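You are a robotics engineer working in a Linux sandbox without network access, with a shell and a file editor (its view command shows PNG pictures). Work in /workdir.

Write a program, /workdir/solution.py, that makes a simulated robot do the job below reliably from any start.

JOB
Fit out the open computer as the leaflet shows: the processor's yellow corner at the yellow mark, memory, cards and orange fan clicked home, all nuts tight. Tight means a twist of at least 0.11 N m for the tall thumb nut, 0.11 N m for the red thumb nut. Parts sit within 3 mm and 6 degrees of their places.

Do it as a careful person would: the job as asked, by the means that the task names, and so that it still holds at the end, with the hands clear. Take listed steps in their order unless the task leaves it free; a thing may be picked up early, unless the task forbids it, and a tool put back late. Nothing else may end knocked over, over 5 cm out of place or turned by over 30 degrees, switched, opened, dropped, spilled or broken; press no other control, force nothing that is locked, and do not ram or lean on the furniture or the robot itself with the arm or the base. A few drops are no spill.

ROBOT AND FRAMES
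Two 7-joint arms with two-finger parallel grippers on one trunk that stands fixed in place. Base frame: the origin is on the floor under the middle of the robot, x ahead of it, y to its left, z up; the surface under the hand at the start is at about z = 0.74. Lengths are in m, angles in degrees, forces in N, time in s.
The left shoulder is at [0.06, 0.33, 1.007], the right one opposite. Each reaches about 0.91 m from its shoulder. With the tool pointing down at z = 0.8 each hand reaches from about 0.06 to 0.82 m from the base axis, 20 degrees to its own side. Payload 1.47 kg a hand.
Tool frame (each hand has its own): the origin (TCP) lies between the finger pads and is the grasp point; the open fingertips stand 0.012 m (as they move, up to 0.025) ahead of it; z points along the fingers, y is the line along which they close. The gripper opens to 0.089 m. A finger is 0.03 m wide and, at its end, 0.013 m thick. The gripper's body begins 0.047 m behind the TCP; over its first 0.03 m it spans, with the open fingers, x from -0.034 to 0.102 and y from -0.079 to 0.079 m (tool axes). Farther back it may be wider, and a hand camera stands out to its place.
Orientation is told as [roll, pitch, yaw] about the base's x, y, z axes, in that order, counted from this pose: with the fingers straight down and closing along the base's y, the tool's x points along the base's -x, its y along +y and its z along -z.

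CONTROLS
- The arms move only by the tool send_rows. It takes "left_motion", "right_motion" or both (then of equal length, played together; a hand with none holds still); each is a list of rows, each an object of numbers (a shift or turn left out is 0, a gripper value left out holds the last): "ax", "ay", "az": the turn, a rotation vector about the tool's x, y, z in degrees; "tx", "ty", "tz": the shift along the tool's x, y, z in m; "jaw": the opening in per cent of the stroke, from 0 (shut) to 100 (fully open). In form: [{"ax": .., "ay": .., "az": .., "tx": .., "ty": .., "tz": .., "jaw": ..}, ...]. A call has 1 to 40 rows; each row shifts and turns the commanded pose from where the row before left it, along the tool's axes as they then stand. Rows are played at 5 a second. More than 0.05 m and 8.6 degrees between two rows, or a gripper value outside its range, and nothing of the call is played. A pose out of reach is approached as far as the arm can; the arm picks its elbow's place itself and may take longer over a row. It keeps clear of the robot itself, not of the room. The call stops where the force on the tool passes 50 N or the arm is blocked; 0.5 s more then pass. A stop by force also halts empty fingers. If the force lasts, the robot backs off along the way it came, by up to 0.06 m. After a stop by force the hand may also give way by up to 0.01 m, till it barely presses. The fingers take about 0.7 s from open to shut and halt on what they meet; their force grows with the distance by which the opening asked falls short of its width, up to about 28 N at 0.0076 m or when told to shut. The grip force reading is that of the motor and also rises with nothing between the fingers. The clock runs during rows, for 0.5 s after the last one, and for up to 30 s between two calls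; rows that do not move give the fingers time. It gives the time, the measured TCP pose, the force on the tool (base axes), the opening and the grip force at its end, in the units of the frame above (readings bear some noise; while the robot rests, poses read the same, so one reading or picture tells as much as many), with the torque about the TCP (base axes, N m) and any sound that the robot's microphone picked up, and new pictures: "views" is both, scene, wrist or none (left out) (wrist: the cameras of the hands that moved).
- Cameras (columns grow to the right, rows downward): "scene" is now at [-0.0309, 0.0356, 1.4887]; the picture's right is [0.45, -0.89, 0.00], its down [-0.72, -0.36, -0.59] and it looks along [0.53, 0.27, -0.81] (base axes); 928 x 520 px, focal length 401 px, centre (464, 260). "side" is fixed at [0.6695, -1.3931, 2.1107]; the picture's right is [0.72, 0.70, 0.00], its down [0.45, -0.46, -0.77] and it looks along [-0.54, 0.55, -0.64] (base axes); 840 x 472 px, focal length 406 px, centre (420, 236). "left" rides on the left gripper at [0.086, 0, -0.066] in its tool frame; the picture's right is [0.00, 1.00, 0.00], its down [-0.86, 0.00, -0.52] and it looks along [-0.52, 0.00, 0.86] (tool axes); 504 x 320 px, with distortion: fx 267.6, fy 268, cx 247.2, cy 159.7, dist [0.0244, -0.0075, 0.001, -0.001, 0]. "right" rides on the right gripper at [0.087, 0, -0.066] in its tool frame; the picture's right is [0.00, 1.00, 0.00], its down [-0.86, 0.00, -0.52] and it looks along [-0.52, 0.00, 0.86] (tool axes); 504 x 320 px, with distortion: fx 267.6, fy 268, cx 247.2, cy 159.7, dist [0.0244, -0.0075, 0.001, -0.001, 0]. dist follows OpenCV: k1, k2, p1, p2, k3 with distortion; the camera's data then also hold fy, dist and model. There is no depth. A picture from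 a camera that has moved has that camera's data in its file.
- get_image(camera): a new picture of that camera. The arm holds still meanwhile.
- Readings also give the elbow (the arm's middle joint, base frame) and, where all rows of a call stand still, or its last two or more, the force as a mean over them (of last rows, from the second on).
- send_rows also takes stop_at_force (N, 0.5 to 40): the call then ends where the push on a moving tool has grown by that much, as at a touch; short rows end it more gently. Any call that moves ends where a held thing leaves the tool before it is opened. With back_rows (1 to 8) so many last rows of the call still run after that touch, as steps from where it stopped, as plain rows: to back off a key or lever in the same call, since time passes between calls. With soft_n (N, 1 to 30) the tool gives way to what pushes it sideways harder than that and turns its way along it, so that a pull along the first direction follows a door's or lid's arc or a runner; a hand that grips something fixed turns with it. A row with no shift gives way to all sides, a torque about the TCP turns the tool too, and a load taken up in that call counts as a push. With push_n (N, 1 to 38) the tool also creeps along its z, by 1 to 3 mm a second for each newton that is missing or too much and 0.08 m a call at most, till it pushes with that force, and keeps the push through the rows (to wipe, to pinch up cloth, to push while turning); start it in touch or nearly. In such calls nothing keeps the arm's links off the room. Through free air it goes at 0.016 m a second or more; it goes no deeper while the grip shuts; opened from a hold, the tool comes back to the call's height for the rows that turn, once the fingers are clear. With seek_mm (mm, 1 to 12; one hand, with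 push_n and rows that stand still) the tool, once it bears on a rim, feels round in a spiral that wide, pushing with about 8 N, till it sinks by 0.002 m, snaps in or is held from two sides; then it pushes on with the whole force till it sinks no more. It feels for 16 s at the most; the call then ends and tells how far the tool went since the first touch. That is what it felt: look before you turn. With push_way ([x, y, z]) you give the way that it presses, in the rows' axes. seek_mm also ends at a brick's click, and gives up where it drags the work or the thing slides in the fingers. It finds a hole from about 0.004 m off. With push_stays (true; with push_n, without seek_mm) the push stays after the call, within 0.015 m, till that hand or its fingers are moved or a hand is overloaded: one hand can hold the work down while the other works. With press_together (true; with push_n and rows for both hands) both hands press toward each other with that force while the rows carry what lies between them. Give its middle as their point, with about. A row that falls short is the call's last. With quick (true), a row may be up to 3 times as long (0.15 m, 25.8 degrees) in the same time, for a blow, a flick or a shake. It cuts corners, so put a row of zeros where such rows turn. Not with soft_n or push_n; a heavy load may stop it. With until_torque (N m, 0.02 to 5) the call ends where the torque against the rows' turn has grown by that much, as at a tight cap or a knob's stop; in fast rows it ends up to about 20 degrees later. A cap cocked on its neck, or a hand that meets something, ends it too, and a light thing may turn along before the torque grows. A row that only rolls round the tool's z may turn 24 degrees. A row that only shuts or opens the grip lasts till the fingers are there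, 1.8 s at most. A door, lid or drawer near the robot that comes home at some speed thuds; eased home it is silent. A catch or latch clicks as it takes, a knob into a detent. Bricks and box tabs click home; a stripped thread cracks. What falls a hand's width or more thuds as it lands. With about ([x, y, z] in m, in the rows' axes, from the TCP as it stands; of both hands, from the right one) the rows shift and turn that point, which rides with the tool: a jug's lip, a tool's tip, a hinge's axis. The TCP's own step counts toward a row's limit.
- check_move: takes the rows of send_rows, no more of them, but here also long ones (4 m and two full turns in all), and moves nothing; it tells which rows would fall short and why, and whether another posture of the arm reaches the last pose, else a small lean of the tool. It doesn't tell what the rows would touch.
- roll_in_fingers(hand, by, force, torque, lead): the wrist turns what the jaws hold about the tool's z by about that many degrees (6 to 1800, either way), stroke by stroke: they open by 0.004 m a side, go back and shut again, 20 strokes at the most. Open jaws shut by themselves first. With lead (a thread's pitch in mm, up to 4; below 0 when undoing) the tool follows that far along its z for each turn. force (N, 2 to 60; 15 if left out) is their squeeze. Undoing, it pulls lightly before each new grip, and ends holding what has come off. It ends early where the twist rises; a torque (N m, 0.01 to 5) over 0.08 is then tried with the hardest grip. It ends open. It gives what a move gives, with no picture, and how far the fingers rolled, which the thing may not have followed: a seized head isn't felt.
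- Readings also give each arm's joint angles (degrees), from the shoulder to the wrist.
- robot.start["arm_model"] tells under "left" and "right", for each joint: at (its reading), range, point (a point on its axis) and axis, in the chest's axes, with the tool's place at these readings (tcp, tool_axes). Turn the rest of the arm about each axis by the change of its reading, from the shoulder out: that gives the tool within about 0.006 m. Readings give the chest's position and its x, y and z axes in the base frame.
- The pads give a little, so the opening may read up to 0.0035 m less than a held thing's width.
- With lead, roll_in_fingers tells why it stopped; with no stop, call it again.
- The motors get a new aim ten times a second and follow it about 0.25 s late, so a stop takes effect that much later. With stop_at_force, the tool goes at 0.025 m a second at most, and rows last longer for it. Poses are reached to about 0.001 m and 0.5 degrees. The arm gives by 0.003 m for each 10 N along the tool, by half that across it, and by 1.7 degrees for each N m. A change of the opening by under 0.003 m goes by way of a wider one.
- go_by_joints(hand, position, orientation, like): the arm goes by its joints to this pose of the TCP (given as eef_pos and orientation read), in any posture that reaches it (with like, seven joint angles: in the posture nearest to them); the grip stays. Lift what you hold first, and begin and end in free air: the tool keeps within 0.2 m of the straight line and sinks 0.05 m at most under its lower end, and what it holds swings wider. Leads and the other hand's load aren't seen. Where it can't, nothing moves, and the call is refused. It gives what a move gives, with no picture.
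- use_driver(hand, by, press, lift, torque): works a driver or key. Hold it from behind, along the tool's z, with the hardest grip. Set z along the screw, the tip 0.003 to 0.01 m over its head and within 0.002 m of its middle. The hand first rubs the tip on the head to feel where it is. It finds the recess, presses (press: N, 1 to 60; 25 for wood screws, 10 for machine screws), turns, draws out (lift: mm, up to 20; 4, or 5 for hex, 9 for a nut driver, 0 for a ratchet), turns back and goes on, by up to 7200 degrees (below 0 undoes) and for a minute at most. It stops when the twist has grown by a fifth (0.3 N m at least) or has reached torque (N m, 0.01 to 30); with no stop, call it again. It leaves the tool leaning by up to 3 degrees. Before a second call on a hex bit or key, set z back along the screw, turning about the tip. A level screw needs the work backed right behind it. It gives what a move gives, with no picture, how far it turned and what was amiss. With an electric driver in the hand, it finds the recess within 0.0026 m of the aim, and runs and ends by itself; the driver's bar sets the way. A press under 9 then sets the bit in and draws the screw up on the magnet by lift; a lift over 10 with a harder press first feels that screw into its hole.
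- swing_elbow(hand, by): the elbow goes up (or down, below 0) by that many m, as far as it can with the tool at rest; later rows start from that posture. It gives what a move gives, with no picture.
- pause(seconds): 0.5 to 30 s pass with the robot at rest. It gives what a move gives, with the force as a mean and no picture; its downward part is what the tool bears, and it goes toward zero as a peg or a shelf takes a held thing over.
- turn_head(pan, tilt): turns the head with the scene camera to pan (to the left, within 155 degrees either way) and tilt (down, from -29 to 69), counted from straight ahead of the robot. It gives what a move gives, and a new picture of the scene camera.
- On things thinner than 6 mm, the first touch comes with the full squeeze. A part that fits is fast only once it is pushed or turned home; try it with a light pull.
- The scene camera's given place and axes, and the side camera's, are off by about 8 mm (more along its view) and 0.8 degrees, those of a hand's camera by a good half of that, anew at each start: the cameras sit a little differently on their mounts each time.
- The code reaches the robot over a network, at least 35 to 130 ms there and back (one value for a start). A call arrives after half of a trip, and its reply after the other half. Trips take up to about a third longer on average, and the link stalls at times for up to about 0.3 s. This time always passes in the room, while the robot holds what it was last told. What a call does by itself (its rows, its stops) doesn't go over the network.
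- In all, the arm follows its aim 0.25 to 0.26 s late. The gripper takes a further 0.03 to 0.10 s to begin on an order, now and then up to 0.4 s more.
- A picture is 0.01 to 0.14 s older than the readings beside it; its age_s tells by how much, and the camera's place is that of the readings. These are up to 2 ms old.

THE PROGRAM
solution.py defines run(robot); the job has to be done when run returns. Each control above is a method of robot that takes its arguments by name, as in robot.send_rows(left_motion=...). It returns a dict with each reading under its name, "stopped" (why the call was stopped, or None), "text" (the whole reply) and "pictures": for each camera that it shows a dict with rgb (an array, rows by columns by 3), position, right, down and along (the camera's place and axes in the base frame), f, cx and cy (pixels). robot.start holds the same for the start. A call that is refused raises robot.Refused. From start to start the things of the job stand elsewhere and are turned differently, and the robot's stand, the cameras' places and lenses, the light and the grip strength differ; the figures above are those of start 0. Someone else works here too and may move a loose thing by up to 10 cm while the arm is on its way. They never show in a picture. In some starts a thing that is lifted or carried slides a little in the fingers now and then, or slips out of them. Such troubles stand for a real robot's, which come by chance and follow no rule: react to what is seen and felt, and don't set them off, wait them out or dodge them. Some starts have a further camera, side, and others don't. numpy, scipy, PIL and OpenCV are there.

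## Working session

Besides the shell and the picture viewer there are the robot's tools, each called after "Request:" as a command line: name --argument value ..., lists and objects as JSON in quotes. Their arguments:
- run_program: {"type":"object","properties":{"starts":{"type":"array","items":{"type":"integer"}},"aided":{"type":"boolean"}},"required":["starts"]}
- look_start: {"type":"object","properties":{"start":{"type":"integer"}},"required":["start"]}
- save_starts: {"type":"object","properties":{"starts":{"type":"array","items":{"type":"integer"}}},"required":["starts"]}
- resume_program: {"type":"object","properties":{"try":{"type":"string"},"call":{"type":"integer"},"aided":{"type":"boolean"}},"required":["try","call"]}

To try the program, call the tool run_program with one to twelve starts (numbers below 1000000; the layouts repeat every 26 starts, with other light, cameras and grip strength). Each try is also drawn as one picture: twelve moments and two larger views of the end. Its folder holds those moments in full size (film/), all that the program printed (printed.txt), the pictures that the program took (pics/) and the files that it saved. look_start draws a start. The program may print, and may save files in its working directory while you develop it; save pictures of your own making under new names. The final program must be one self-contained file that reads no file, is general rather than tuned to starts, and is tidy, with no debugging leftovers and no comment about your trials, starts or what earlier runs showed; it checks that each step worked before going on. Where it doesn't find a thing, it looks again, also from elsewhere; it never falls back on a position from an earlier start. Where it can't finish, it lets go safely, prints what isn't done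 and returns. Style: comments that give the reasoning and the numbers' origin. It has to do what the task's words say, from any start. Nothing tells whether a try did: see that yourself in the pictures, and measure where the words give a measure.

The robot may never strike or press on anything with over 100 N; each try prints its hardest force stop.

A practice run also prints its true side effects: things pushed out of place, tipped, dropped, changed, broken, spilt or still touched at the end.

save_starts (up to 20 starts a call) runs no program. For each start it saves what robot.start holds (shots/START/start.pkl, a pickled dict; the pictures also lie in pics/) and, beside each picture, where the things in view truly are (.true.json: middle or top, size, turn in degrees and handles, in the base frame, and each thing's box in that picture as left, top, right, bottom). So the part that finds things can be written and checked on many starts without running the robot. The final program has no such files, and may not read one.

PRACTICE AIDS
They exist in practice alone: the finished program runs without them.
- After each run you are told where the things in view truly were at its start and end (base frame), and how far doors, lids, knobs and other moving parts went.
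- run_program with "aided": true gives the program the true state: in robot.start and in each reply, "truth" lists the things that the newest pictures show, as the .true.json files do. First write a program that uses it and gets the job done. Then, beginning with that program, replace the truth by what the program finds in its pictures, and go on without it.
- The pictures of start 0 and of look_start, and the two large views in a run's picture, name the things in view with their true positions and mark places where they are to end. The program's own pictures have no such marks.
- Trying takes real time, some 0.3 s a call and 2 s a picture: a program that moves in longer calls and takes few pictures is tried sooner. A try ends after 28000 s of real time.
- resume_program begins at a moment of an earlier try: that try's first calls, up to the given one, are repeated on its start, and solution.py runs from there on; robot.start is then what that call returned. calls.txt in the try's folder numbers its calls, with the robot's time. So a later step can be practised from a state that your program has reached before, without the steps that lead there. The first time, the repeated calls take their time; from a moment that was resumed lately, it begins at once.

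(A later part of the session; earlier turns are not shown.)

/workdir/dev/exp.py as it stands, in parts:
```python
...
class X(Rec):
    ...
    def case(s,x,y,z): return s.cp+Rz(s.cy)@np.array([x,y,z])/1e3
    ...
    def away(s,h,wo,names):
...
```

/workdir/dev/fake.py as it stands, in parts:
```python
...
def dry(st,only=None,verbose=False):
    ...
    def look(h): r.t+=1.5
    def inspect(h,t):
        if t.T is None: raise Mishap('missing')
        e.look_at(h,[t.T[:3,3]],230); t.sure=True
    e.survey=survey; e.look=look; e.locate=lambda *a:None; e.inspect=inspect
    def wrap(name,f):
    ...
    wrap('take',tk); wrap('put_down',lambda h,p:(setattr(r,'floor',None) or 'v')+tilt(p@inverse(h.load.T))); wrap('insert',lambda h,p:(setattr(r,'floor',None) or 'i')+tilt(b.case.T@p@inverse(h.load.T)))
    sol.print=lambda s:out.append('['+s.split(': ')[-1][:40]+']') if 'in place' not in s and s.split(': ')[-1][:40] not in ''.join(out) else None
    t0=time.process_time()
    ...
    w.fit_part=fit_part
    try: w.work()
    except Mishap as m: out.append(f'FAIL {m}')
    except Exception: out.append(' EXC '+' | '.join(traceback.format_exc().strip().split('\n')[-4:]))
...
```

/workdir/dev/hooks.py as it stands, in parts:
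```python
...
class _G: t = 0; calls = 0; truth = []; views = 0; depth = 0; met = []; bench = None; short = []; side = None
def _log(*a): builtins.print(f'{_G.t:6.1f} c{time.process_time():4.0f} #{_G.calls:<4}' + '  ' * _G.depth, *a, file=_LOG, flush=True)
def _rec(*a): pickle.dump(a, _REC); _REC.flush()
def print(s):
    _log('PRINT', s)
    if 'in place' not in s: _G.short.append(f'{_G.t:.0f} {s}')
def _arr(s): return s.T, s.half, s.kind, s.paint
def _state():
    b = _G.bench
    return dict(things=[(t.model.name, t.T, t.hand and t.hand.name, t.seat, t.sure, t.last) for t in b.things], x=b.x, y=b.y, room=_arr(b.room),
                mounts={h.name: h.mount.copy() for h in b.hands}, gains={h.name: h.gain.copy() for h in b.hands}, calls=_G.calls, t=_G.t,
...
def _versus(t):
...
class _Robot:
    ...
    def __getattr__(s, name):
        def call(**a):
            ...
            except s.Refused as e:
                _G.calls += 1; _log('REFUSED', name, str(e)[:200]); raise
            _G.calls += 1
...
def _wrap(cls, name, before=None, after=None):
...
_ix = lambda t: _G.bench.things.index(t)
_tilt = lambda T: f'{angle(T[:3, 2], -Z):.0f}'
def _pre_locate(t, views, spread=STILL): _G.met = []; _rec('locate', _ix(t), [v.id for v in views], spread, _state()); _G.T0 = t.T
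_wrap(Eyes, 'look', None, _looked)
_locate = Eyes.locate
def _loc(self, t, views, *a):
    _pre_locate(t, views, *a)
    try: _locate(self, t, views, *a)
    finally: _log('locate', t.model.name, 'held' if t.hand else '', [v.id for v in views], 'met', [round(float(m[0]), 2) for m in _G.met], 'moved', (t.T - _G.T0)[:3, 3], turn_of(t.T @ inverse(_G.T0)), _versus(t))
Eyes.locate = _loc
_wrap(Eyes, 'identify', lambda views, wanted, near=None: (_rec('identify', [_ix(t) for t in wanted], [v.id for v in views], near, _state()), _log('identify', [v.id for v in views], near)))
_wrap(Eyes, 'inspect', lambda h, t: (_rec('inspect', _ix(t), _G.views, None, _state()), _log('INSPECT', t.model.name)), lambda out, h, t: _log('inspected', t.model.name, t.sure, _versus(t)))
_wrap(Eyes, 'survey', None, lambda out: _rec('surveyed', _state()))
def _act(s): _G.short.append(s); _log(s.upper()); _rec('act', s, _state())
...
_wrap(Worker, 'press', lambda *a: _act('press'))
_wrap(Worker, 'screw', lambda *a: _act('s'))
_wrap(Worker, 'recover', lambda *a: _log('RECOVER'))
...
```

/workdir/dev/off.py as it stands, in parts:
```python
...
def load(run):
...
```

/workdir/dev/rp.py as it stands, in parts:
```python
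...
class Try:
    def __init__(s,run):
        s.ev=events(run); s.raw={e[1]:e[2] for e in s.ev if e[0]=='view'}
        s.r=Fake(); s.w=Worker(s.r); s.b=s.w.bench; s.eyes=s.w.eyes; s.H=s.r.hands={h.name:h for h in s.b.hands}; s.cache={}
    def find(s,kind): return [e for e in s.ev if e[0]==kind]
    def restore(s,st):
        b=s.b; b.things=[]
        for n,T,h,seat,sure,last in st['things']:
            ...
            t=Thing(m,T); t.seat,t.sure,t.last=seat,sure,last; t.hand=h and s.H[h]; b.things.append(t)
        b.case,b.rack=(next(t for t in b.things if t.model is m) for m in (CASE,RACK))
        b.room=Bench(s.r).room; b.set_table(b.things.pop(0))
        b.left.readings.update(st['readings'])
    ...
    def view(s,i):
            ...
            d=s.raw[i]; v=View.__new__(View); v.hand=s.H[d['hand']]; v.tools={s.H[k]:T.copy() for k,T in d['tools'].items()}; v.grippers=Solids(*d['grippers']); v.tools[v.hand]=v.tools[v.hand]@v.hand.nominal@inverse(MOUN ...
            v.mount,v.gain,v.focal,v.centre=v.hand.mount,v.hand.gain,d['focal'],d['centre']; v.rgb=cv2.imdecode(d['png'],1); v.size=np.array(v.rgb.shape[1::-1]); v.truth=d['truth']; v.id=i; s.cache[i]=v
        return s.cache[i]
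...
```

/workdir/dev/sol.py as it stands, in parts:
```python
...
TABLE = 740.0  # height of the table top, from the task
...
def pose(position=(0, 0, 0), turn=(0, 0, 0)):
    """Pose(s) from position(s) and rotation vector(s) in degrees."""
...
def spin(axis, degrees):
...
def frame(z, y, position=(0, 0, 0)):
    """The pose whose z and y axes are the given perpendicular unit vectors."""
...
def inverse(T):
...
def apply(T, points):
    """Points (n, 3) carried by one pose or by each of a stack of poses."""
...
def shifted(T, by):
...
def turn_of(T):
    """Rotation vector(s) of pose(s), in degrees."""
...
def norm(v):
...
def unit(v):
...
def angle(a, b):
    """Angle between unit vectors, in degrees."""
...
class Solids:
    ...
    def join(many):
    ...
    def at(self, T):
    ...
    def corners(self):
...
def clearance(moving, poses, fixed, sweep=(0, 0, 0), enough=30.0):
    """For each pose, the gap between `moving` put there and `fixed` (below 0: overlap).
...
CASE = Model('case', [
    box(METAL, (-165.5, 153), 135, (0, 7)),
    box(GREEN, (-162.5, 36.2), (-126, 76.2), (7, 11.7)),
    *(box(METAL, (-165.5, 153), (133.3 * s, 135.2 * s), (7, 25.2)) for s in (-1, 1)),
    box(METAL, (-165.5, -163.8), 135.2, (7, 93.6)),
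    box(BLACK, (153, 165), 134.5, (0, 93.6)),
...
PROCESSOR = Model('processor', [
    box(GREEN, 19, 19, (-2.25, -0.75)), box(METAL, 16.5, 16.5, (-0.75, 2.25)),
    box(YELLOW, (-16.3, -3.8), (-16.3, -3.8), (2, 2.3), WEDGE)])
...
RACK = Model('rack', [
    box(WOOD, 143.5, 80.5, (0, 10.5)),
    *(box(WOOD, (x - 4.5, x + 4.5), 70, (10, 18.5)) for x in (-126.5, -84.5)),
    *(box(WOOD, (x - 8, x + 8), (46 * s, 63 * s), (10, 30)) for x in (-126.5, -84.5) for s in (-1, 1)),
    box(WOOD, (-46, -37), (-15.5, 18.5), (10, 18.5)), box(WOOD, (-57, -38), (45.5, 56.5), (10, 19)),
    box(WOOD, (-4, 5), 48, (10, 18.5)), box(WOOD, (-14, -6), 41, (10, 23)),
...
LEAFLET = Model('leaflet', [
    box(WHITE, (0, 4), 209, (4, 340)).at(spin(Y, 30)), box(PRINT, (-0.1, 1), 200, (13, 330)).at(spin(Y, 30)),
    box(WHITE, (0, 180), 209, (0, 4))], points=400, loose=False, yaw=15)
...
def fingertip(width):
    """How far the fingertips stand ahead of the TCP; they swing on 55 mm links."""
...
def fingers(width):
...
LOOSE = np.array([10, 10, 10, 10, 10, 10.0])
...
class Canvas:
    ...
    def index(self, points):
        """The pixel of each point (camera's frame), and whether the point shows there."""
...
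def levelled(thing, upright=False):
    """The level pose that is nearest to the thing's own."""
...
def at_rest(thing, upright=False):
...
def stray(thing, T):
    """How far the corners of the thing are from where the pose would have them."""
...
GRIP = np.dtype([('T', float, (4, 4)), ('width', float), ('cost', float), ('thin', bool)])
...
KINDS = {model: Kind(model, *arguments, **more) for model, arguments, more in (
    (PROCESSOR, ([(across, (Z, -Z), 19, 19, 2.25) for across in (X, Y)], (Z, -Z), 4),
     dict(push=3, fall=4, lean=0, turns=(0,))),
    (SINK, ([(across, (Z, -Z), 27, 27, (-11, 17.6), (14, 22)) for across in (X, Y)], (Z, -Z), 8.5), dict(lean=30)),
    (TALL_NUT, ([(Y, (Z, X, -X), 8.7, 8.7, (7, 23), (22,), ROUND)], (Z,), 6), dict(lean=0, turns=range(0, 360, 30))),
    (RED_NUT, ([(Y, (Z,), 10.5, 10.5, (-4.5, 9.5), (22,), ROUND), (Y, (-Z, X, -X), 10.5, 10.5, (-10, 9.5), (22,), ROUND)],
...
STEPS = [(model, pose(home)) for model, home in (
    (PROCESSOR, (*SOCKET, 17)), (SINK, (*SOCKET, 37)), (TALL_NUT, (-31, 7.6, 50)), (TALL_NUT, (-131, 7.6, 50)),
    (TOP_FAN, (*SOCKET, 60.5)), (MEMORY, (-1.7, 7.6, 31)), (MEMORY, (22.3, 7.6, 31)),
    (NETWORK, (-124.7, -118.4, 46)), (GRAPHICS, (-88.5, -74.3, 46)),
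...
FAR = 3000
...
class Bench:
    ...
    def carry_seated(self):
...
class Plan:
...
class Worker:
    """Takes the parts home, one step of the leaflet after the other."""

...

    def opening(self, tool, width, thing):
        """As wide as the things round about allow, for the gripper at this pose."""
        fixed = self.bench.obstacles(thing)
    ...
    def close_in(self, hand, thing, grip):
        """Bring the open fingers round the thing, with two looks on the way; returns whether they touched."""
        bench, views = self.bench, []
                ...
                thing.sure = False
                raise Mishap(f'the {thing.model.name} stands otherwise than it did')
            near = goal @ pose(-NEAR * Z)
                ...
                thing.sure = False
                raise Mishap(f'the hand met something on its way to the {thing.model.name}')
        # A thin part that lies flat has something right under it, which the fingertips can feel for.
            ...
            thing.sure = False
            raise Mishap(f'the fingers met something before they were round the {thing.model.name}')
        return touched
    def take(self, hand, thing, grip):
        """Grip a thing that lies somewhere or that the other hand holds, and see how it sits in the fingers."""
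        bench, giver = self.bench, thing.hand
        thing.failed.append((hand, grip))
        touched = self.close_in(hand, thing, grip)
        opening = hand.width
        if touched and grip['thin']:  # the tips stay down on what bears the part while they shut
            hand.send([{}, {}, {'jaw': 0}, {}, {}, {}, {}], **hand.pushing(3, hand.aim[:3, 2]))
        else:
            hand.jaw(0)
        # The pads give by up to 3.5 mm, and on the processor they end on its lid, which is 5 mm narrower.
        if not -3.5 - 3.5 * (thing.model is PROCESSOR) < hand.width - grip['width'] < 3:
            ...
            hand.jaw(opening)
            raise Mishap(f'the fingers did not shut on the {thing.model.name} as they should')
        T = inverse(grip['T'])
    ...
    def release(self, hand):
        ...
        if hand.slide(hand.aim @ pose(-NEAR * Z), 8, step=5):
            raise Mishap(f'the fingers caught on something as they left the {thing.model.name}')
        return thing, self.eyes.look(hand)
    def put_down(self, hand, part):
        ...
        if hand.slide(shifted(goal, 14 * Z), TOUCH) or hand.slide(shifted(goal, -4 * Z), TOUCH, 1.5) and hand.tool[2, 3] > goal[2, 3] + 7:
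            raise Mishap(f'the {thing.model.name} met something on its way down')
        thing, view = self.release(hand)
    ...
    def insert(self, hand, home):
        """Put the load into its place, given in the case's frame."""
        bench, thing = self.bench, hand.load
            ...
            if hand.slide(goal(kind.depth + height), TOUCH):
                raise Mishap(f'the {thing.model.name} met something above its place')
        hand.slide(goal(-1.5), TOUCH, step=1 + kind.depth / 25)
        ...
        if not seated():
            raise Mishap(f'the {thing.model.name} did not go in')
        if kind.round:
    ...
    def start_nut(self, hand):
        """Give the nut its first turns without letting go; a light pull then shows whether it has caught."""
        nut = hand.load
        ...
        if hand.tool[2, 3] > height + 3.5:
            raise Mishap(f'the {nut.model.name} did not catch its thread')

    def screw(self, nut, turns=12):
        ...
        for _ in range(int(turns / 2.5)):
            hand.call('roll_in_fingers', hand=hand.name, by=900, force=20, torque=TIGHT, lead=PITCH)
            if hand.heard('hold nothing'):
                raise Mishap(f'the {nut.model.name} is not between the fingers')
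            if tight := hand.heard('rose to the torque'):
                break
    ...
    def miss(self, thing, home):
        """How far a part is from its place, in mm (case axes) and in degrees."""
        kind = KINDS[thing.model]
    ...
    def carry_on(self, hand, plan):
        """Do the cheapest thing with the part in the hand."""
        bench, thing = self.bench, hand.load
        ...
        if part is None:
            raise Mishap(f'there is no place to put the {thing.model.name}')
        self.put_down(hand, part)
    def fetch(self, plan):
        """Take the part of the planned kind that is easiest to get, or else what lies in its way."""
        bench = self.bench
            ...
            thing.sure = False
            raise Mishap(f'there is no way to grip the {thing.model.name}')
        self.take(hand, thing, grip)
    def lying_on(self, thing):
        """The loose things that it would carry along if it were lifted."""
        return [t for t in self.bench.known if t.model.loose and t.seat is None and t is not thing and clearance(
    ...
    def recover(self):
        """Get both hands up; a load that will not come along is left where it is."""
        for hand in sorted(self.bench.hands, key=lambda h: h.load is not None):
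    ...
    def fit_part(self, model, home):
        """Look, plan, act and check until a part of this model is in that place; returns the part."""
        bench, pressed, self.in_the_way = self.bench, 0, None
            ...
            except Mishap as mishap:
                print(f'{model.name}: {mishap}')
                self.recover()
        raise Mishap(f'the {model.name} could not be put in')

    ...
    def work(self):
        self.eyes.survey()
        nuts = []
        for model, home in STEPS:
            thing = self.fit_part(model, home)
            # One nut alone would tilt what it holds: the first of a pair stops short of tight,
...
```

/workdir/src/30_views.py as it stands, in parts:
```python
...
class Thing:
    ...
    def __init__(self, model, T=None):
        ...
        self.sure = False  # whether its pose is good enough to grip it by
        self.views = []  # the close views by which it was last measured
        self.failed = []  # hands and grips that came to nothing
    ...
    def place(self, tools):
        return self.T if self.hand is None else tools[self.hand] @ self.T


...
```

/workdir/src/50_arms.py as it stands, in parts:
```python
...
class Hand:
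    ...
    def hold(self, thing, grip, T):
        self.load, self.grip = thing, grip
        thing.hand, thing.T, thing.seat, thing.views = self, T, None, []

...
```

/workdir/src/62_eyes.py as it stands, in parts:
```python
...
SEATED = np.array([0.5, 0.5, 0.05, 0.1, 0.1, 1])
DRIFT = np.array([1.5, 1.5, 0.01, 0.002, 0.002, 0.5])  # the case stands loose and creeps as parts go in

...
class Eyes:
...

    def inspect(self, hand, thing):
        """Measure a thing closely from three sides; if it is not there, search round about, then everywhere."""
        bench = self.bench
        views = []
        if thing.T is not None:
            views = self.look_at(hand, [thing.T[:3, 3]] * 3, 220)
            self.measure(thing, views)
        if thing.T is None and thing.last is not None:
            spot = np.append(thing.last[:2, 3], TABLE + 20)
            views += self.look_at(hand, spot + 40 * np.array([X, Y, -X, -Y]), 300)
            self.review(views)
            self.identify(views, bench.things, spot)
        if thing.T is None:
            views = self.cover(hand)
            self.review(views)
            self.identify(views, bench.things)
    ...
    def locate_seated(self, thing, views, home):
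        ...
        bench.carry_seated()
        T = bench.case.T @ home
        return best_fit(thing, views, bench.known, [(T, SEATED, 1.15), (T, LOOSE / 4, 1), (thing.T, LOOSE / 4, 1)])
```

```bash
cd /workdir && cat > src/80_work.py <<'E'
# -------------------------------------------------------------------- working
NEAR = 45  # the last look at a part is taken this far back from the grip
TOUCH = 4  # N; the least push that the noise of the force reading does not fake
TIGHT = 0.16  # N m; the task asks for 0.11
PITCH = 0.8  # mm a turn, for both kinds of nut
MISHAPS = 12  # in one step, before the work is given up


class Worker:
    """Takes the parts home, one step of the leaflet after the other."""

    def __init__(self, robot):
        self.bench = Bench(robot)
        self.eyes = Eyes(self.bench)
        self.in_the_way = None  # a part that is only being moved aside
        self.tries = 0  # how often the part in the hand has been tried in its place with this grip

    def opening(self, tool, width, thing):
        """As wide as the things round about allow, for the gripper at this pose."""
        fixed = self.bench.obstacles(thing)
        room = {spare: gaps(tool[None], width + 2 * spare - 6, fixed)[0] for spare in (8, 6, 4.5, 3)}
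        return width + 2 * max(room, key=lambda spare: min(room[spare], 3, room[3] - 0.2))

    def close_in(self, hand, thing, grip):
        """Bring the open fingers round the thing, with two looks on the way; returns whether they touched."""
        bench, views = self.bench, []
        goal = planned = bench.place(thing) @ grip['T']
        hand.jaw(grip['width'] + 9 if thing.hand else self.opening(goal, grip['width'], thing))
        gate = goal @ pose(-APART * Z) if thing.hand else bench.gate(hand, goal @ pose(-(NEAR + 20) * Z), -goal[:3, 2])
        bench.travel(hand, gate, goal, alone=not thing.hand)
        thing.sure = False
        for _ in range(2):
            views.append(self.eyes.look(hand))
            self.eyes.locate(thing, views)
            if KINDS[thing.model].round and not thing.hand:  # how a nut is spun does not show
                thing.T = thing.T @ spin(Z, turn_of(inverse(thing.T) @ planned @ inverse(grip['T']))[2])
            goal = bench.place(thing) @ grip['T']
            if norm((goal - planned)[:3, 3]) > 8 or norm(turn_of(inverse(goal) @ planned)) > 9:
                raise Mishap(f'the {thing.model.name} stands otherwise than it did')
            near = goal @ pose(-NEAR * Z)
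            if norm((near - hand.aim)[:3, 3]) > 1.2 and hand.slide(near, TOUCH):
                raise Mishap(f'the hand met something on its way to the {thing.model.name}')
        # Under a thin part that lies flat, and where the table is near, the fingertips feel their way down.
        shut, now = (fingers(width).at(goal).corners()[..., 2].min() for width in (grip['width'], hand.width))
        feel = not thing.hand and (shut < TABLE + 4 or grip['thin'] and np.abs(thing.T[2, :3]).max() > 0.998)
        deeper = min(shut - TABLE, 4) + now - shut + 3.5 if feel else 1.5 * (grip['thin'] and not thing.hand)
        touched = hand.slide(goal @ pose(deeper * Z), TOUCH, step=2.5)
        if touched and (inverse(goal) @ hand.tool)[2, 3] < -4.5:
            raise Mishap(f'the fingers met something before they were round the {thing.model.name}')
        return touched

    def take(self, hand, thing, grip):
        """Grip a thing that lies somewhere or that the other hand holds, and see how it sits in the fingers."""
        bench, giver = self.bench, thing.hand
        thing.failed.append((hand, grip))
        try:
            touched = self.close_in(hand, thing, grip)
        except Mishap:
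            if thing.T is not None and not giver and not self.eyes.shown:  # it was moved: not the grip's fault
                thing.failed.pop()
            raise
        opening = hand.width
        if touched and grip['thin']:  # the tips stay down on what bears the part while they shut
            hand.send([{}, {}, {'jaw': 0}, {}, {}, {}, {}], **hand.pushing(3, hand.aim[:3, 2]))
        else:
            hand.jaw(0)
        # The pads give by up to 3.5 mm, and on the processor they end on its lid, which is 5 mm narrower.
        if not -3.5 - 3.5 * (thing.model is PROCESSOR) < hand.width - grip['width'] < 3:
            hand.jaw(opening)
            raise Mishap(f'the fingers did not shut on the {thing.model.name} as they should')
        T = inverse(grip['T'])
        T = shifted(T, (inverse(hand.tool) @ bench.place(thing) - T)[:3, 3] * (1, 0, 1))
        if giver:
            giver.load = None
        hand.hold(thing, grip, T)
        thing.failed.pop()
        self.tries = 0
        if giver:
            giver.jaw(giver.width + 7)
        bench.rise(giver or hand)
        self.eyes.locate(thing, [self.eyes.look(hand)])

    def release(self, hand):
        """Let go and back off; returns the thing."""
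        thing = hand.let_go()
        hand.jaw(self.opening(hand.tool, hand.width, thing))
        if hand.slide(hand.aim @ pose(-NEAR * Z), 8, step=5):
            raise Mishap(f'the fingers caught on something as they left the {thing.model.name}')
        return thing

    def put_down(self, hand, part):
        bench, thing = self.bench, hand.load
        goal = part @ inverse(thing.T)
        bench.travel(hand, bench.gate(hand, goal, Z), goal)
        view = self.eyes.look(hand)
        self.eyes.locate(thing, [view])
        goal = part @ inverse(thing.T)
        if hand.slide(shifted(goal, 14 * Z), TOUCH) or hand.slide(shifted(goal, -5 * Z), TOUCH, 1.5) and hand.tool[2, 3] > goal[2, 3] + 7:
            self.eyes.review([view])
            self.eyes.identify([view], bench.things, part[:3, 3])
            raise Mishap(f'the {thing.model.name} met something on its way down')
        self.release(hand)
        thing.T = at_rest(thing)
        bench.rise(hand)

    def insert(self, hand, home):
        """Put the load into its place, given in the case's frame."""
        bench, thing = self.bench, hand.load
        kind, views = KINDS[thing.model], []
        self.tries += 1
        if kind.round:  # a nut is turned back first, so that the wrist has room to start it
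            joints, strain = hand.arm.postures((bench.case.T @ home @ inverse(thing.T))[None])
            home = home @ spin(Z, hand.arm.roll_sign * joints[0, strain.argmin(), 6] + 120)

        def goal(height):
            return shifted(bench.case.T @ home @ inverse(thing.T), height * Z)

        def seated():
            return hand.heard('snap') if kind.clicks else (hand.tool - goal(0))[2, 3] < kind.fall + 4

        bench.travel(hand, bench.gate(hand, goal(kind.depth + 25), Z), goal(0))
        for height in (12, 6):
            views.append(self.eyes.look(hand))
            self.eyes.locate(thing, views[-1:])
            self.eyes.locate(bench.case, views)
            above = goal((hand.aim - goal(0))[2, 3])
            if (norm((above - hand.aim)[:3, 3]) > 2 and hand.slide(above, TOUCH)) or hand.slide(goal(kind.depth + height), TOUCH):
                raise Mishap(f'the {thing.model.name} met something above its place')
        hand.slide(goal(-1.5), TOUCH, step=1 + kind.depth / 25)
        if kind.round:
            self.start_nut(hand, goal(kind.depth))
        else:
            if not (kind.clicks and seated()):
                hand.send([{}] * 8, soft_n=2, **hand.pushing(kind.push))
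            if not seated():
                hand.send([{}] * 3, seek_mm=4, **hand.pushing(kind.push))
                if not seated():
                    raise Mishap(f'the {thing.model.name} did not go in')
                hand.send([{}] * 6, soft_n=1, **hand.pushing(3))  # the fingers give way till they no longer press sideways
        thing.fast = kind.round or kind.clicks
        self.release(hand)
        views = [self.eyes.look(hand)]
        bench.rise(hand)
        share = self.eyes.locate_seated(thing, views + [self.eyes.look(hand)], home @ pose((kind.depth - 1) * kind.round * Z))
        thing.sure = share > 0.3 and self.is_home(thing, home)

    def start_nut(self, hand, on_stud):
        """Give the nut its first turns without letting go; a light pull then shows whether it has caught."""
        nut = hand.load
        if self.tries > 1:
            hand.send([{}] * 3, seek_mm=3, **hand.pushing(6))
        if abs((hand.tool - on_stud)[2, 3]) > 4:
            raise Mishap(f'the {nut.model.name} is not on its stud')
        path = hand.aim @ nut.T @ spin(Z, np.linspace(0, -240, 31)[1:]) @ inverse(nut.T)
        hand.follow(path, **hand.pushing(3))
        height = hand.tool[2, 3]
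        hand.send([{}] * 6, **hand.pushing(3, Z))
        if hand.tool[2, 3] > height + 3.5:
            raise Mishap(f'the {nut.model.name} did not catch its thread')

    def reach_nut(self, nut):
        """Put the open fingers round a nut on its stud, with the wrist in the middle of its range."""
        grips = KINDS[nut.model].grips
        grips = grips[grips['T'][:, 2, 2] < -0.999]
        nut.T = levelled(nut)
        hand = min(self.bench.hands, key=lambda h: h.arm.excess(nut.T @ grips['T'][0])[0] > -20)
        grip = grips[np.abs(hand.arm.postures(nut.T @ grips['T'])[0][:, 0, 6]).argmin()]
        self.close_in(hand, nut, grip)
        return hand, grip

    def screw(self, nut, home, turns):
        """Run a started nut down by so many turns, or until it is tight; returns whether it is tight and home."""
        bench = self.bench
        hand, grip = self.reach_nut(nut)
        for _ in range(int(turns / 2.5)):
            hand.call('roll_in_fingers', hand=hand.name, by=900, force=20, torque=TIGHT, lead=PITCH)
            if hand.heard('hold nothing'):
                raise Mishap(f'the {nut.model.name} is not between the fingers')
            if tight := hand.heard('rose to the torque'):
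                break
            # The tool drifts by a mm or two in each call: back onto the nut's axis, as it is now rolled.
            nut.T = shifted(nut.T, -min(2.5 * PITCH, self.miss(nut, home)[0][2]) * Z)
            nut.seat = inverse(bench.case.T) @ nut.T
            hand.go(frame(-Z, unit(hand.tool[:3, 1] * (1, 1, 0)), (nut.T @ grip['T'])[:3, 3]), hand.joints)
        bench.rise(hand)
        self.eyes.locate_nut(nut, [self.eyes.look(hand)], home)
        return tight and self.miss(nut, home)[0][2] < 3

    def unscrew(self, nut):
        """Take off a nut that is cocked or turns idly; the hand is left holding it."""
        hand, grip = self.reach_nut(nut)
        nut.seat, nut.fast = None, False
        for _ in range(3):
            hand.call('roll_in_fingers', hand=hand.name, by=-1200, force=20, torque=2 * TIGHT, lead=-PITCH)
            if abs(hand.width - grip['width']) < 2.5:
                hand.hold(nut, grip, inverse(grip['T']))
                break
        self.bench.rise(hand)

    def miss(self, thing, home):
        """How far a part is from its place, in mm (case axes) and in degrees."""
        kind = KINDS[thing.model]
        errors = inverse(self.bench.case.T @ home @ kind.turns) @ thing.T
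        turn = angle(errors[0, :3, 2], Z) if kind.round else norm(turn_of(errors)).min()
        return (inverse(self.bench.case.T) @ thing.T - home)[:3, 3], turn

    def is_home(self, thing, home):
        """The task allows 3 mm and 6 degrees; a click or a caught thread is surer than a picture.

        The processor must lie flat, or the heat sink will not.
        """
        kind, (shift, turn) = KINDS[thing.model], self.miss(thing, home)
        shift[2] = max(shift[2] - kind.depth * kind.round, 0)
        if kind.clicks or kind.round:
            return thing.fast and norm(shift) < 4.5 and turn < 8
        return norm(shift) < 2.7 and turn < 5.5 and (thing.model is not PROCESSOR or turn < 3 and shift[2] < 1.3)

    def press(self, thing, home):
        """With shut fingertips, press a part that is nearly home until it clicks, or rub it round till it drops in."""
        bench, kind = self.bench, KINDS[thing.model]
        top = apply(thing.T, thing.model.skin[thing.model.normal[:, 2] > 0.9])
        top = np.append(top[:, :2].mean(0), top[:, 2].max())
        tools = shifted(spin(Z, range(0, 360, 30)) @ DOWN, top + fingertip(0) * Z)
        grips = np.array([(T, 0, 0, False) for T in inverse(thing.T) @ tools], GRIP)
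        costs = ease(thing.T, grips, bench.obstacles(thing), bench.hands) + [[0], [OTHER_HAND]]
        h, g = np.unravel_index(costs.argmin(), costs.shape)
        hand, goal, thing.sure = bench.hands[h], tools[g], False
        hand.jaw(0)
        bench.travel(hand, bench.gate(hand, goal, Z), goal)
        if not hand.slide(shifted(goal, 8 * Z), TOUCH):
            hand.slide(shifted(goal, -8 * Z), TOUCH, 1.5)
        toward = -bench.case.T[:3, :2] @ self.miss(thing, home)[0][:2]
        circles = 2 * spin(Z, np.arange(24) * 30)[:, :3, 0] + np.outer(np.minimum(np.arange(24) / 6, 1), toward)
        hand.follow(shifted(np.tile(hand.aim, (24, 1, 1)), circles * (not kind.clicks)), **hand.pushing(kind.push))
        # A part that takes the whole push at the height of its seat without a click has clicked before.
        thing.fast = kind.clicks and (hand.heard('snap') or self.miss(thing, home)[0][2] < 1)
        bench.rise(hand)

    def carry_on(self, hand, plan):
        """Do the cheapest thing with the part in the hand."""
        bench, thing = self.bench, hand.load
        if thing.model is not plan.model or thing is self.in_the_way:
            cost, part = Plan(bench, thing.model, dict(STEPS)[thing.model]).spot(hand, aside=True)
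            self.in_the_way = None
        else:
            inserts = plan.insert_costs(grip_of(hand))[bench.hands.index(hand), :, 0] + FAILED * self.tries
            cost, part = plan.spot(hand) if inserts.min() > plan.regrip.min() else (np.inf, None)
            if min(inserts.min(), cost) > plan.hand_over + 4:
                plan.allow_handover()
                price, meeting, grip = plan.meeting(hand)
                if price < min(inserts.min(), cost):
                    plan.hand_over += 8  # so that it is not passed to and fro
                    goal = meeting @ inverse(thing.T)
                    bench.travel(hand, goal, goal @ pose(-APART * Z))
                    return self.take(bench.other(hand), thing, grip)
                cost, part = plan.spot(hand)
            if inserts.min() < cost:
                return self.insert(hand, plan.home @ plan.kind.turns[inserts.argmin()])
        if part is None:
            cost, part = plan.spot(hand, aside=True)
        if part is None:
            raise Mishap(f'there is no place to put the {thing.model.name}')
        self.put_down(hand, part)

    def fetch(self, plan):
        """Take the part of the planned kind that is easiest to get, or else what lies in its way."""
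        bench = self.bench
        things = [t for t in bench.things if t.model is plan.model and t.seat is None]
        found = [t for t in things if t.T is not None]
        if not found:
            return self.eyes.inspect(things[0])
        picks = [(*plan.pick(t), t) for t in found]
        if min(pick[0] for pick in picks) > plan.hand_over + 4:
            plan.allow_handover()
            picks = [(*plan.pick(t), t) for t in found]
        cost, hand, grip, thing = min(picks, key=lambda pick: pick[0] + 20 * len(self.lying_on(pick[3])))
        if not thing.sure:
            return self.eyes.inspect(thing)
        others = self.lying_on(thing)
        if not others and cost > plan.hand_over + 20:
            loose = [t for t in bench.known if t.model.loose and t.seat is None and t is not thing]
            others = [t for t in loose if norm((t.T - thing.T)[:3, 3]) < 220 and plan.pick(thing, t)[0] < cost - 12]
        for other in others:
            if not other.sure:
                return self.eyes.inspect(other)
            price, helper, hold = Plan(bench, other.model, dict(STEPS)[other.model]).pick(other, aside=True)
            if np.isfinite(price):
                self.in_the_way = other
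                return self.take(helper, other, hold)
        if not np.isfinite(cost):
            thing.sure = False
            raise Mishap(f'there is no way to grip the {thing.model.name}')
        self.take(hand, thing, grip)

    def lying_on(self, thing):
        """The loose things that it would carry along if it were lifted."""
        return [t for t in self.bench.known if t.model.loose and t.seat is None and t is not thing and clearance(
            thing.model.solids, shifted(thing.T, 5 * Z), t.model.solids.at(t.T), 100 * Z)[0] < -2.5]

    def recover(self):
        """Get both hands up; a load that will not come along is left where it is."""
        for hand in sorted(self.bench.hands, key=lambda h: h.load is not None):
            try:
                self.bench.rise(hand)
            except Mishap:
                if hand.load:
                    hand.let_go()
                    hand.jaw(hand.width + 6)
                hand.slide(self.bench.gate(hand, hand.aim, Z), 25)

    def near_home(self, model, home):
        """The part of this model that is in that place, or nearly so."""
        for thing in self.bench.known:
            if thing.model is model and not thing.hand:
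                shift, turn = self.miss(thing, home)
                if norm(shift) < 10 and turn < 15:
                    return thing

    def fit_part(self, model, home):
        """Look, plan, act and check until a part of this model is in that place; returns the part."""
        bench, plan, mishaps, pressed, self.in_the_way = self.bench, None, 0, 0, None
        for _ in range(5 * MISHAPS):
            holder = next((hand for hand in bench.hands if hand.load), None)
            try:
                if not bench.case.sure:
                    self.eyes.inspect(bench.case)
                    bench.carry_seated()
                    continue
                plan, there = plan or Plan(bench, model, home), self.near_home(model, home)
                if holder:
                    self.carry_on(holder, plan)
                elif there and there.seat is not None:
                    return there
                elif there and not there.sure:
                    self.eyes.inspect_seated(there, home)
                elif there and self.is_home(there, home):
                    there.seat = inverse(bench.case.T) @ there.T
                    return there
                elif there and pressed < 2 and not plan.kind.round:
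                    pressed += 1
                    self.press(there, home)
                elif there and plan.kind.round:
                    self.unscrew(there)
                else:
                    pressed = 0
                    self.fetch(plan)
            except Mishap as mishap:
                print(f'{model.name}: {mishap}')
                self.recover()
                if (mishaps := mishaps + 1) == MISHAPS:
                    break
                plan = None
        raise Mishap(f'the {model.name} could not be put in')

    def fasten(self, model, home, turns=12.5):
        """Start a nut and run it down: by a few turns, or until it is tight."""
        for _ in range(5):
            nut = self.fit_part(model, home)
            try:
                if self.screw(nut, home, turns) or turns < 10:
                    return
                nut.seat, nut.fast = None, False
                raise Mishap('it is not tight in its place')
            except Mishap as mishap:
                print(f'{model.name}: {mishap}')
                nut.seat, nut.sure = None, False
                self.recover()
        raise Mishap(f'a {model.name} could not be tightened')

    def do(self, step):
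        """One nut alone would tilt what it holds, so the first of a pair stops short of tight.

        Tightening either may ease the other, so both are tried again once the second is down.
        """
        model, home = STEPS[step]
        if not KINDS[model].round:
            self.fit_part(model, home)
        elif STEPS[step - 1][0] is not model:
            self.fasten(model, home, 5)
        else:
            for place in (home, STEPS[step - 1][1], home):
                self.fasten(model, place)

    def stand_clear(self):
        """Put down whatever is still in a hand, and take the hands away."""
        for hand in sorted(self.bench.hands, key=lambda h: h.load is None):
            for _ in range(3):
                try:
                    if hand.load:
                        plan = Plan(self.bench, hand.load.model, dict(STEPS)[hand.load.model])
                        self.in_the_way = hand.load
                        self.carry_on(hand, plan)
                    self.bench.park(hand)
                    break
                except Mishap:
                    self.recover()


def run(robot):
    worker, done = Worker(robot), 0
    try:
        worker.eyes.survey()
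        for done in range(len(STEPS)):
            worker.do(done)
        print('All parts are in their places and all nuts are tight.')
    except Mishap as mishap:
        print(f'Stopped because {mishap}. Not done:', ', '.join(model.name for model, _ in STEPS[done:]))
    worker.stand_clear()
E
cat > tmp/e.py <<'E'
import sys; sys.path.insert(0,'dev')
from sub import sub
sub('src/80_work.py', '''        thing.failed.append((hand, grip))
        try:
            touched = self.close_in(hand, thing, grip)
        except Mishap:
            if thing.T is not None and not giver and not self.eyes.shown:  # it was moved: not the grip's fault
                thing.failed.pop()
            raise
''', '''        thing.failed.append((hand, grip))
        touched = self.close_in(hand, thing, grip)
''')
sub('src/30_views.py', '''        self.views = []  # the close views''', '''        self.fast = False  # whether it has clicked home or has caught its thread
        self.views = []  # the close views''')
sub('src/50_arms.py', "thing.hand, thing.T, thing.seat, thing.views = self, T, None, []", "thing.hand, thing.T, thing.seat, thing.fast, thing.views = self, T, None, False, []")
sub('src/62_eyes.py', '''    def inspect(self, hand, thing):
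        """Measure a thing closely from three sides; if it is not there, search round about, then everywhere."""
        bench = self.bench
        views = []
        if thing.T is not None:
            views = self.look_at(hand, [thing.T[:3, 3]] * 3, 220)
            self.measure(thing, views)
        if thing.T is None and thing.last is not None:
            spot = np.append(thing.last[:2, 3], TABLE + 20)
            views += self.look_at(hand, spot + 40 * np.array([X, Y, -X, -Y]), 300)
            self.review(views)
            self.identify(views, bench.things, spot)
        if thing.T is None:
            views = self.cover(hand)
''', '''    def look_round(self, spots, distance):
        """Views of the spots by the left hand, unless only the right is free or it is much nearer."""
        hand = min(self.bench.hands, key=lambda h: norm(spots[0] - h.arm.shoulder) + 80 * (h.name == 'right') + FAR * bool(h.load))
        return self.look_at(hand, spots, distance)

    def inspect(self, thing):
        """Measure a thing closely from three sides; if it is not there, search round about, then everywhere."""
        bench, views = self.bench, []
        if thing.T is not None:
            views = self.look_round([thing.T[:3, 3]] * 3, 220 + thing.model.radius / 2 * (not thing.model.loose))
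            self.measure(thing, views)
        if thing.T is None and thing.last is not None:
            spot = np.append(thing.last[:2, 3], TABLE + 20)
            views += self.look_round(spot + 40 * np.array([X, Y, -X, -Y]), 300)
            self.review(views)
            self.identify(views, bench.things, spot)
        if thing.T is None:
            views = self.cover(bench.left)
''', '''        T = bench.case.T @ home
        return best_fit(thing, views, bench.known, [(T, SEATED, 1.15), (T, LOOSE / 4, 1), (thing.T, LOOSE / 4, 1)])
''', '''        T = min(bench.case.T @ home @ KINDS[thing.model].turns, key=lambda T: stray(thing, T))
        return best_fit(thing, views, bench.known, [(T, SEATED, 1.15), (T, LOOSE / 4, 1), (thing.T, LOOSE / 4, 1)])

    def inspect_seated(self, thing, home):
        """Measure from three sides a part that should be in its place or nearly so."""
        views = self.look_round([thing.T[:3, 3]] * 3, 220)
        if self.locate_seated(thing, views, home) > 0.4:
            thing.sure = True
        else:
            self.measure(thing, views)

    def locate_nut(self, nut, views, home):
        """Measure how far down its stud a nut is."""
        bench = self.bench
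        self.locate(bench.case, views)
        best_fit(nut, views, bench.known, [(bench.case.T @ shifted(home, up * Z), ON_STUD, 1) for up in (0, 3, 6)])
        nut.seat = inverse(bench.case.T) @ nut.T
''', '''DRIFT = np''', '''ON_STUD = np.array([0.1, 0.1, 2, 0.1, 0.1, 0.1])
DRIFT = np''')
# hooks
sub('dev/hooks.py', "_G.calls += 1; _log('REFUSED', name, str(e)[:200]); raise", "_G.calls += 1; _log('REFUSED', name, str(e)[:100], np.array(a.get('position', 0)) * 1e3, np.array(a.get('orientation', 0)), np.array(a.get('like', 0)).round()); raise",
'''def _pre_locate(t, views, spread=STILL): _G.met = []; _rec('locate', _ix(t), [v.id for v in views], spread, _state()); _G.T0 = t.T
''', '',
'''_locate = Eyes.locate
def _loc(self, t, views, *a):
    _pre_locate(t, views, *a)
    try: _locate(self, t, views, *a)
    finally: _log('locate', t.model.name, 'held' if t.hand else '', [v.id for v in views], 'met', [round(float(m[0]), 2) for m in _G.met], 'moved', (t.T - _G.T0)[:3, 3], turn_of(t.T @ inverse(_G.T0)), _versus(t))
Eyes.locate = _loc
''', '''def _locating(name):
    f = getattr(Eyes, name)
    def g(self, t, views, *a):
        _G.met = []; T0 = t.T; _rec(name, _ix(t), [v.id for v in views], a, _state())
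        try: return f(self, t, views, *a)
        finally: _log(name, t.model.name, 'held' if t.hand else '', [v.id for v in views], 'met', ' '.join(f'{m[0] * 100:.0f}' for m in _G.met[-9:]), f'of {_G.met[-1][1] if _G.met else 0:.0f}',
                      *(('moved', (t.T - T0)[:3, 3], turn_of(t.T @ inverse(T0))) if t.T is not None else ()), _versus(t))
    setattr(Eyes, name, g)
for _n in ('locate', 'locate_seated', 'locate_nut', 'measure'): _locating(_n)
''', "lambda h, t: (_rec('inspect', _ix(t), _G.views, None, _state()), _log('INSPECT', t.model.name)), lambda out, h, t:", "lambda t: (_rec('inspect', _ix(t), _G.views, None, _state()), _log('INSPECT', t.model.name)), lambda out, t:",
"_wrap(Worker, 'screw', lambda *a: _act('s'))", "_wrap(Worker, 'screw', lambda *a: _act('s'), lambda out, *a: _log('screwed', out))\n_wrap(Worker, 'unscrew', lambda *a: _act('unscrew'))",
"[(t.model.name, t.T, t.hand and t.hand.name, t.seat, t.sure, t.last) for t in b.things]", "[(t.model.name, t.T, t.hand and t.hand.name, t.seat, t.sure, t.last) for t in b.things], tviews=[[v.id for v in t.views] for t in b.things]",
"    if 'in place' not in s: _G.short.append(f'{_G.t:.0f} {s}')", "    _G.short.append(f'[{_G.t:.0f} ' + s.split(': ', 1)[-1].replace('the ', '')[:60] + ']')",
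"def print(s):\n", "def print(*s):\n    s = ' '.join(s)\n")
sub('dev/rp.py', "        b.case,b.rack=(next(t for t in b.things if t.model is m) for m in (CASE,RACK))\n", "        b.case,b.rack,b.leaflet=(next(t for t in b.things if t.model is m) for m in (CASE,RACK,LEAFLET))\n",
"v.truth=d['truth'];", "v.truth=d['truth']; v.shift=np.zeros(3);", "        return s\n    def view", "        s.cache={}\n        for t,ids in zip(b.things,st.get('tviews',[])): t.views=s.views(ids)\n        return s\n    def view")
sub('dev/fake.py', "    def inspect(h,t):\n        if t.T is None: raise Mishap('missing')\n        e.look_at(h,[t.T[:3,3]],230); t.sure=True\n",
"    def inspect(t):\n        if t.T is None: raise Mishap('missing')\n        e.look_round([t.T[:3,3]],230); t.sure=True\n    def seated(t,v,home): t.T=min(b.case.T@home@KINDS[t.model].turns,key=lambda T:stray(t,T)); return 1\n    def nut(t,v,home): t.T=b.case.T@home; t.seat=home\n    e.locate_seated=seated; e.locate_nut=nut\n",
"    try: w.work()\n", "    try:\n        survey()\n        for k in only or range(len(STEPS)): w.do(k)\n",
"sol.print=lambda s:out", "sol.MISHAPS=3; sol.print=lambda s:out")
E
python tmp/e.py; cat > dev/mode_steps.py <<'E'
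MISHAPS = 5
def dev_run(robot):
    w = Worker(robot); w.eyes.survey()
    _G.short.append('lost:' + ','.join(t.model.name[:4] for t in w.bench.things if t.T is None))
    for k in DEV_STEPS(_ST):
        try: w.do(k)
        except Mishap as m:
            print('FAIL ' + str(m)); w.stand_clear()
            if k < 4: DEV_SKIP.update(range(5))
            if k == 14: DEV_SKIP.update((15, 16))
    w.stand_clear()
DEV_SKIP = set()
def DEV_STEPS(st):
    for k in WANTED(st):
        if k not in DEV_SKIP: yield k
E
cat > dev/mk.sh <<'E'
#!/bin/bash
# dev/mk.sh 'steps expression in st' [extra mode file]: solution.py = program + hooks + mode
cd /workdir; dev/build.sh; (cat dev/sol.py dev/hooks.py dev/mode_steps.py; echo "WANTED = lambda st: $1"; [ -n "$2" ] && cat $2) > solution.py; python -m py_compile solution.py
E
dev/mk.sh 'range(18)'; time python dev/fake.py 4 12
```

```text
4 cpu 72 t 1784 go 78  proc:R12v30 proc:Li heat:Li tall:Li[the tall thumb nut is not on its stud]ii FAIL(tall thumb nut)  tall:Liii FAIL(tall thumb nut)  oran:Li memo:Li memo:Li netw:Li grap:L>R46i15 case:Li case:Li disk:Li disk:Li disk:Li clam:Li red:L30v30 red:Li[the red thumb nut is not on its stud]ii FAIL(red thumb nut)  red:R30>L72v30 red:Liii FAIL(red thumb nut)  powe:Li
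12 cpu 34 t 1645 go 70  proc:Rv proc:Li heat:L30i30 tall:Li[the tall thumb nut is not on its stud]ii FAIL(tall thumb nut)  tall:Liii FAIL(tall thumb nut)  oran:Li memo:Li memo:Li netw:Li grap:Li case:Li case:Li disk:Li disk:Li disk:Li clam:Li red:Li[the red thumb nut is not on its stud]ii FAIL(red thumb nut)  red:R30v30 red:Liii FAIL(red thumb nut)  powe:Li
real	1m53.522s
user	1m49.696s
sys	0m3.393s
```

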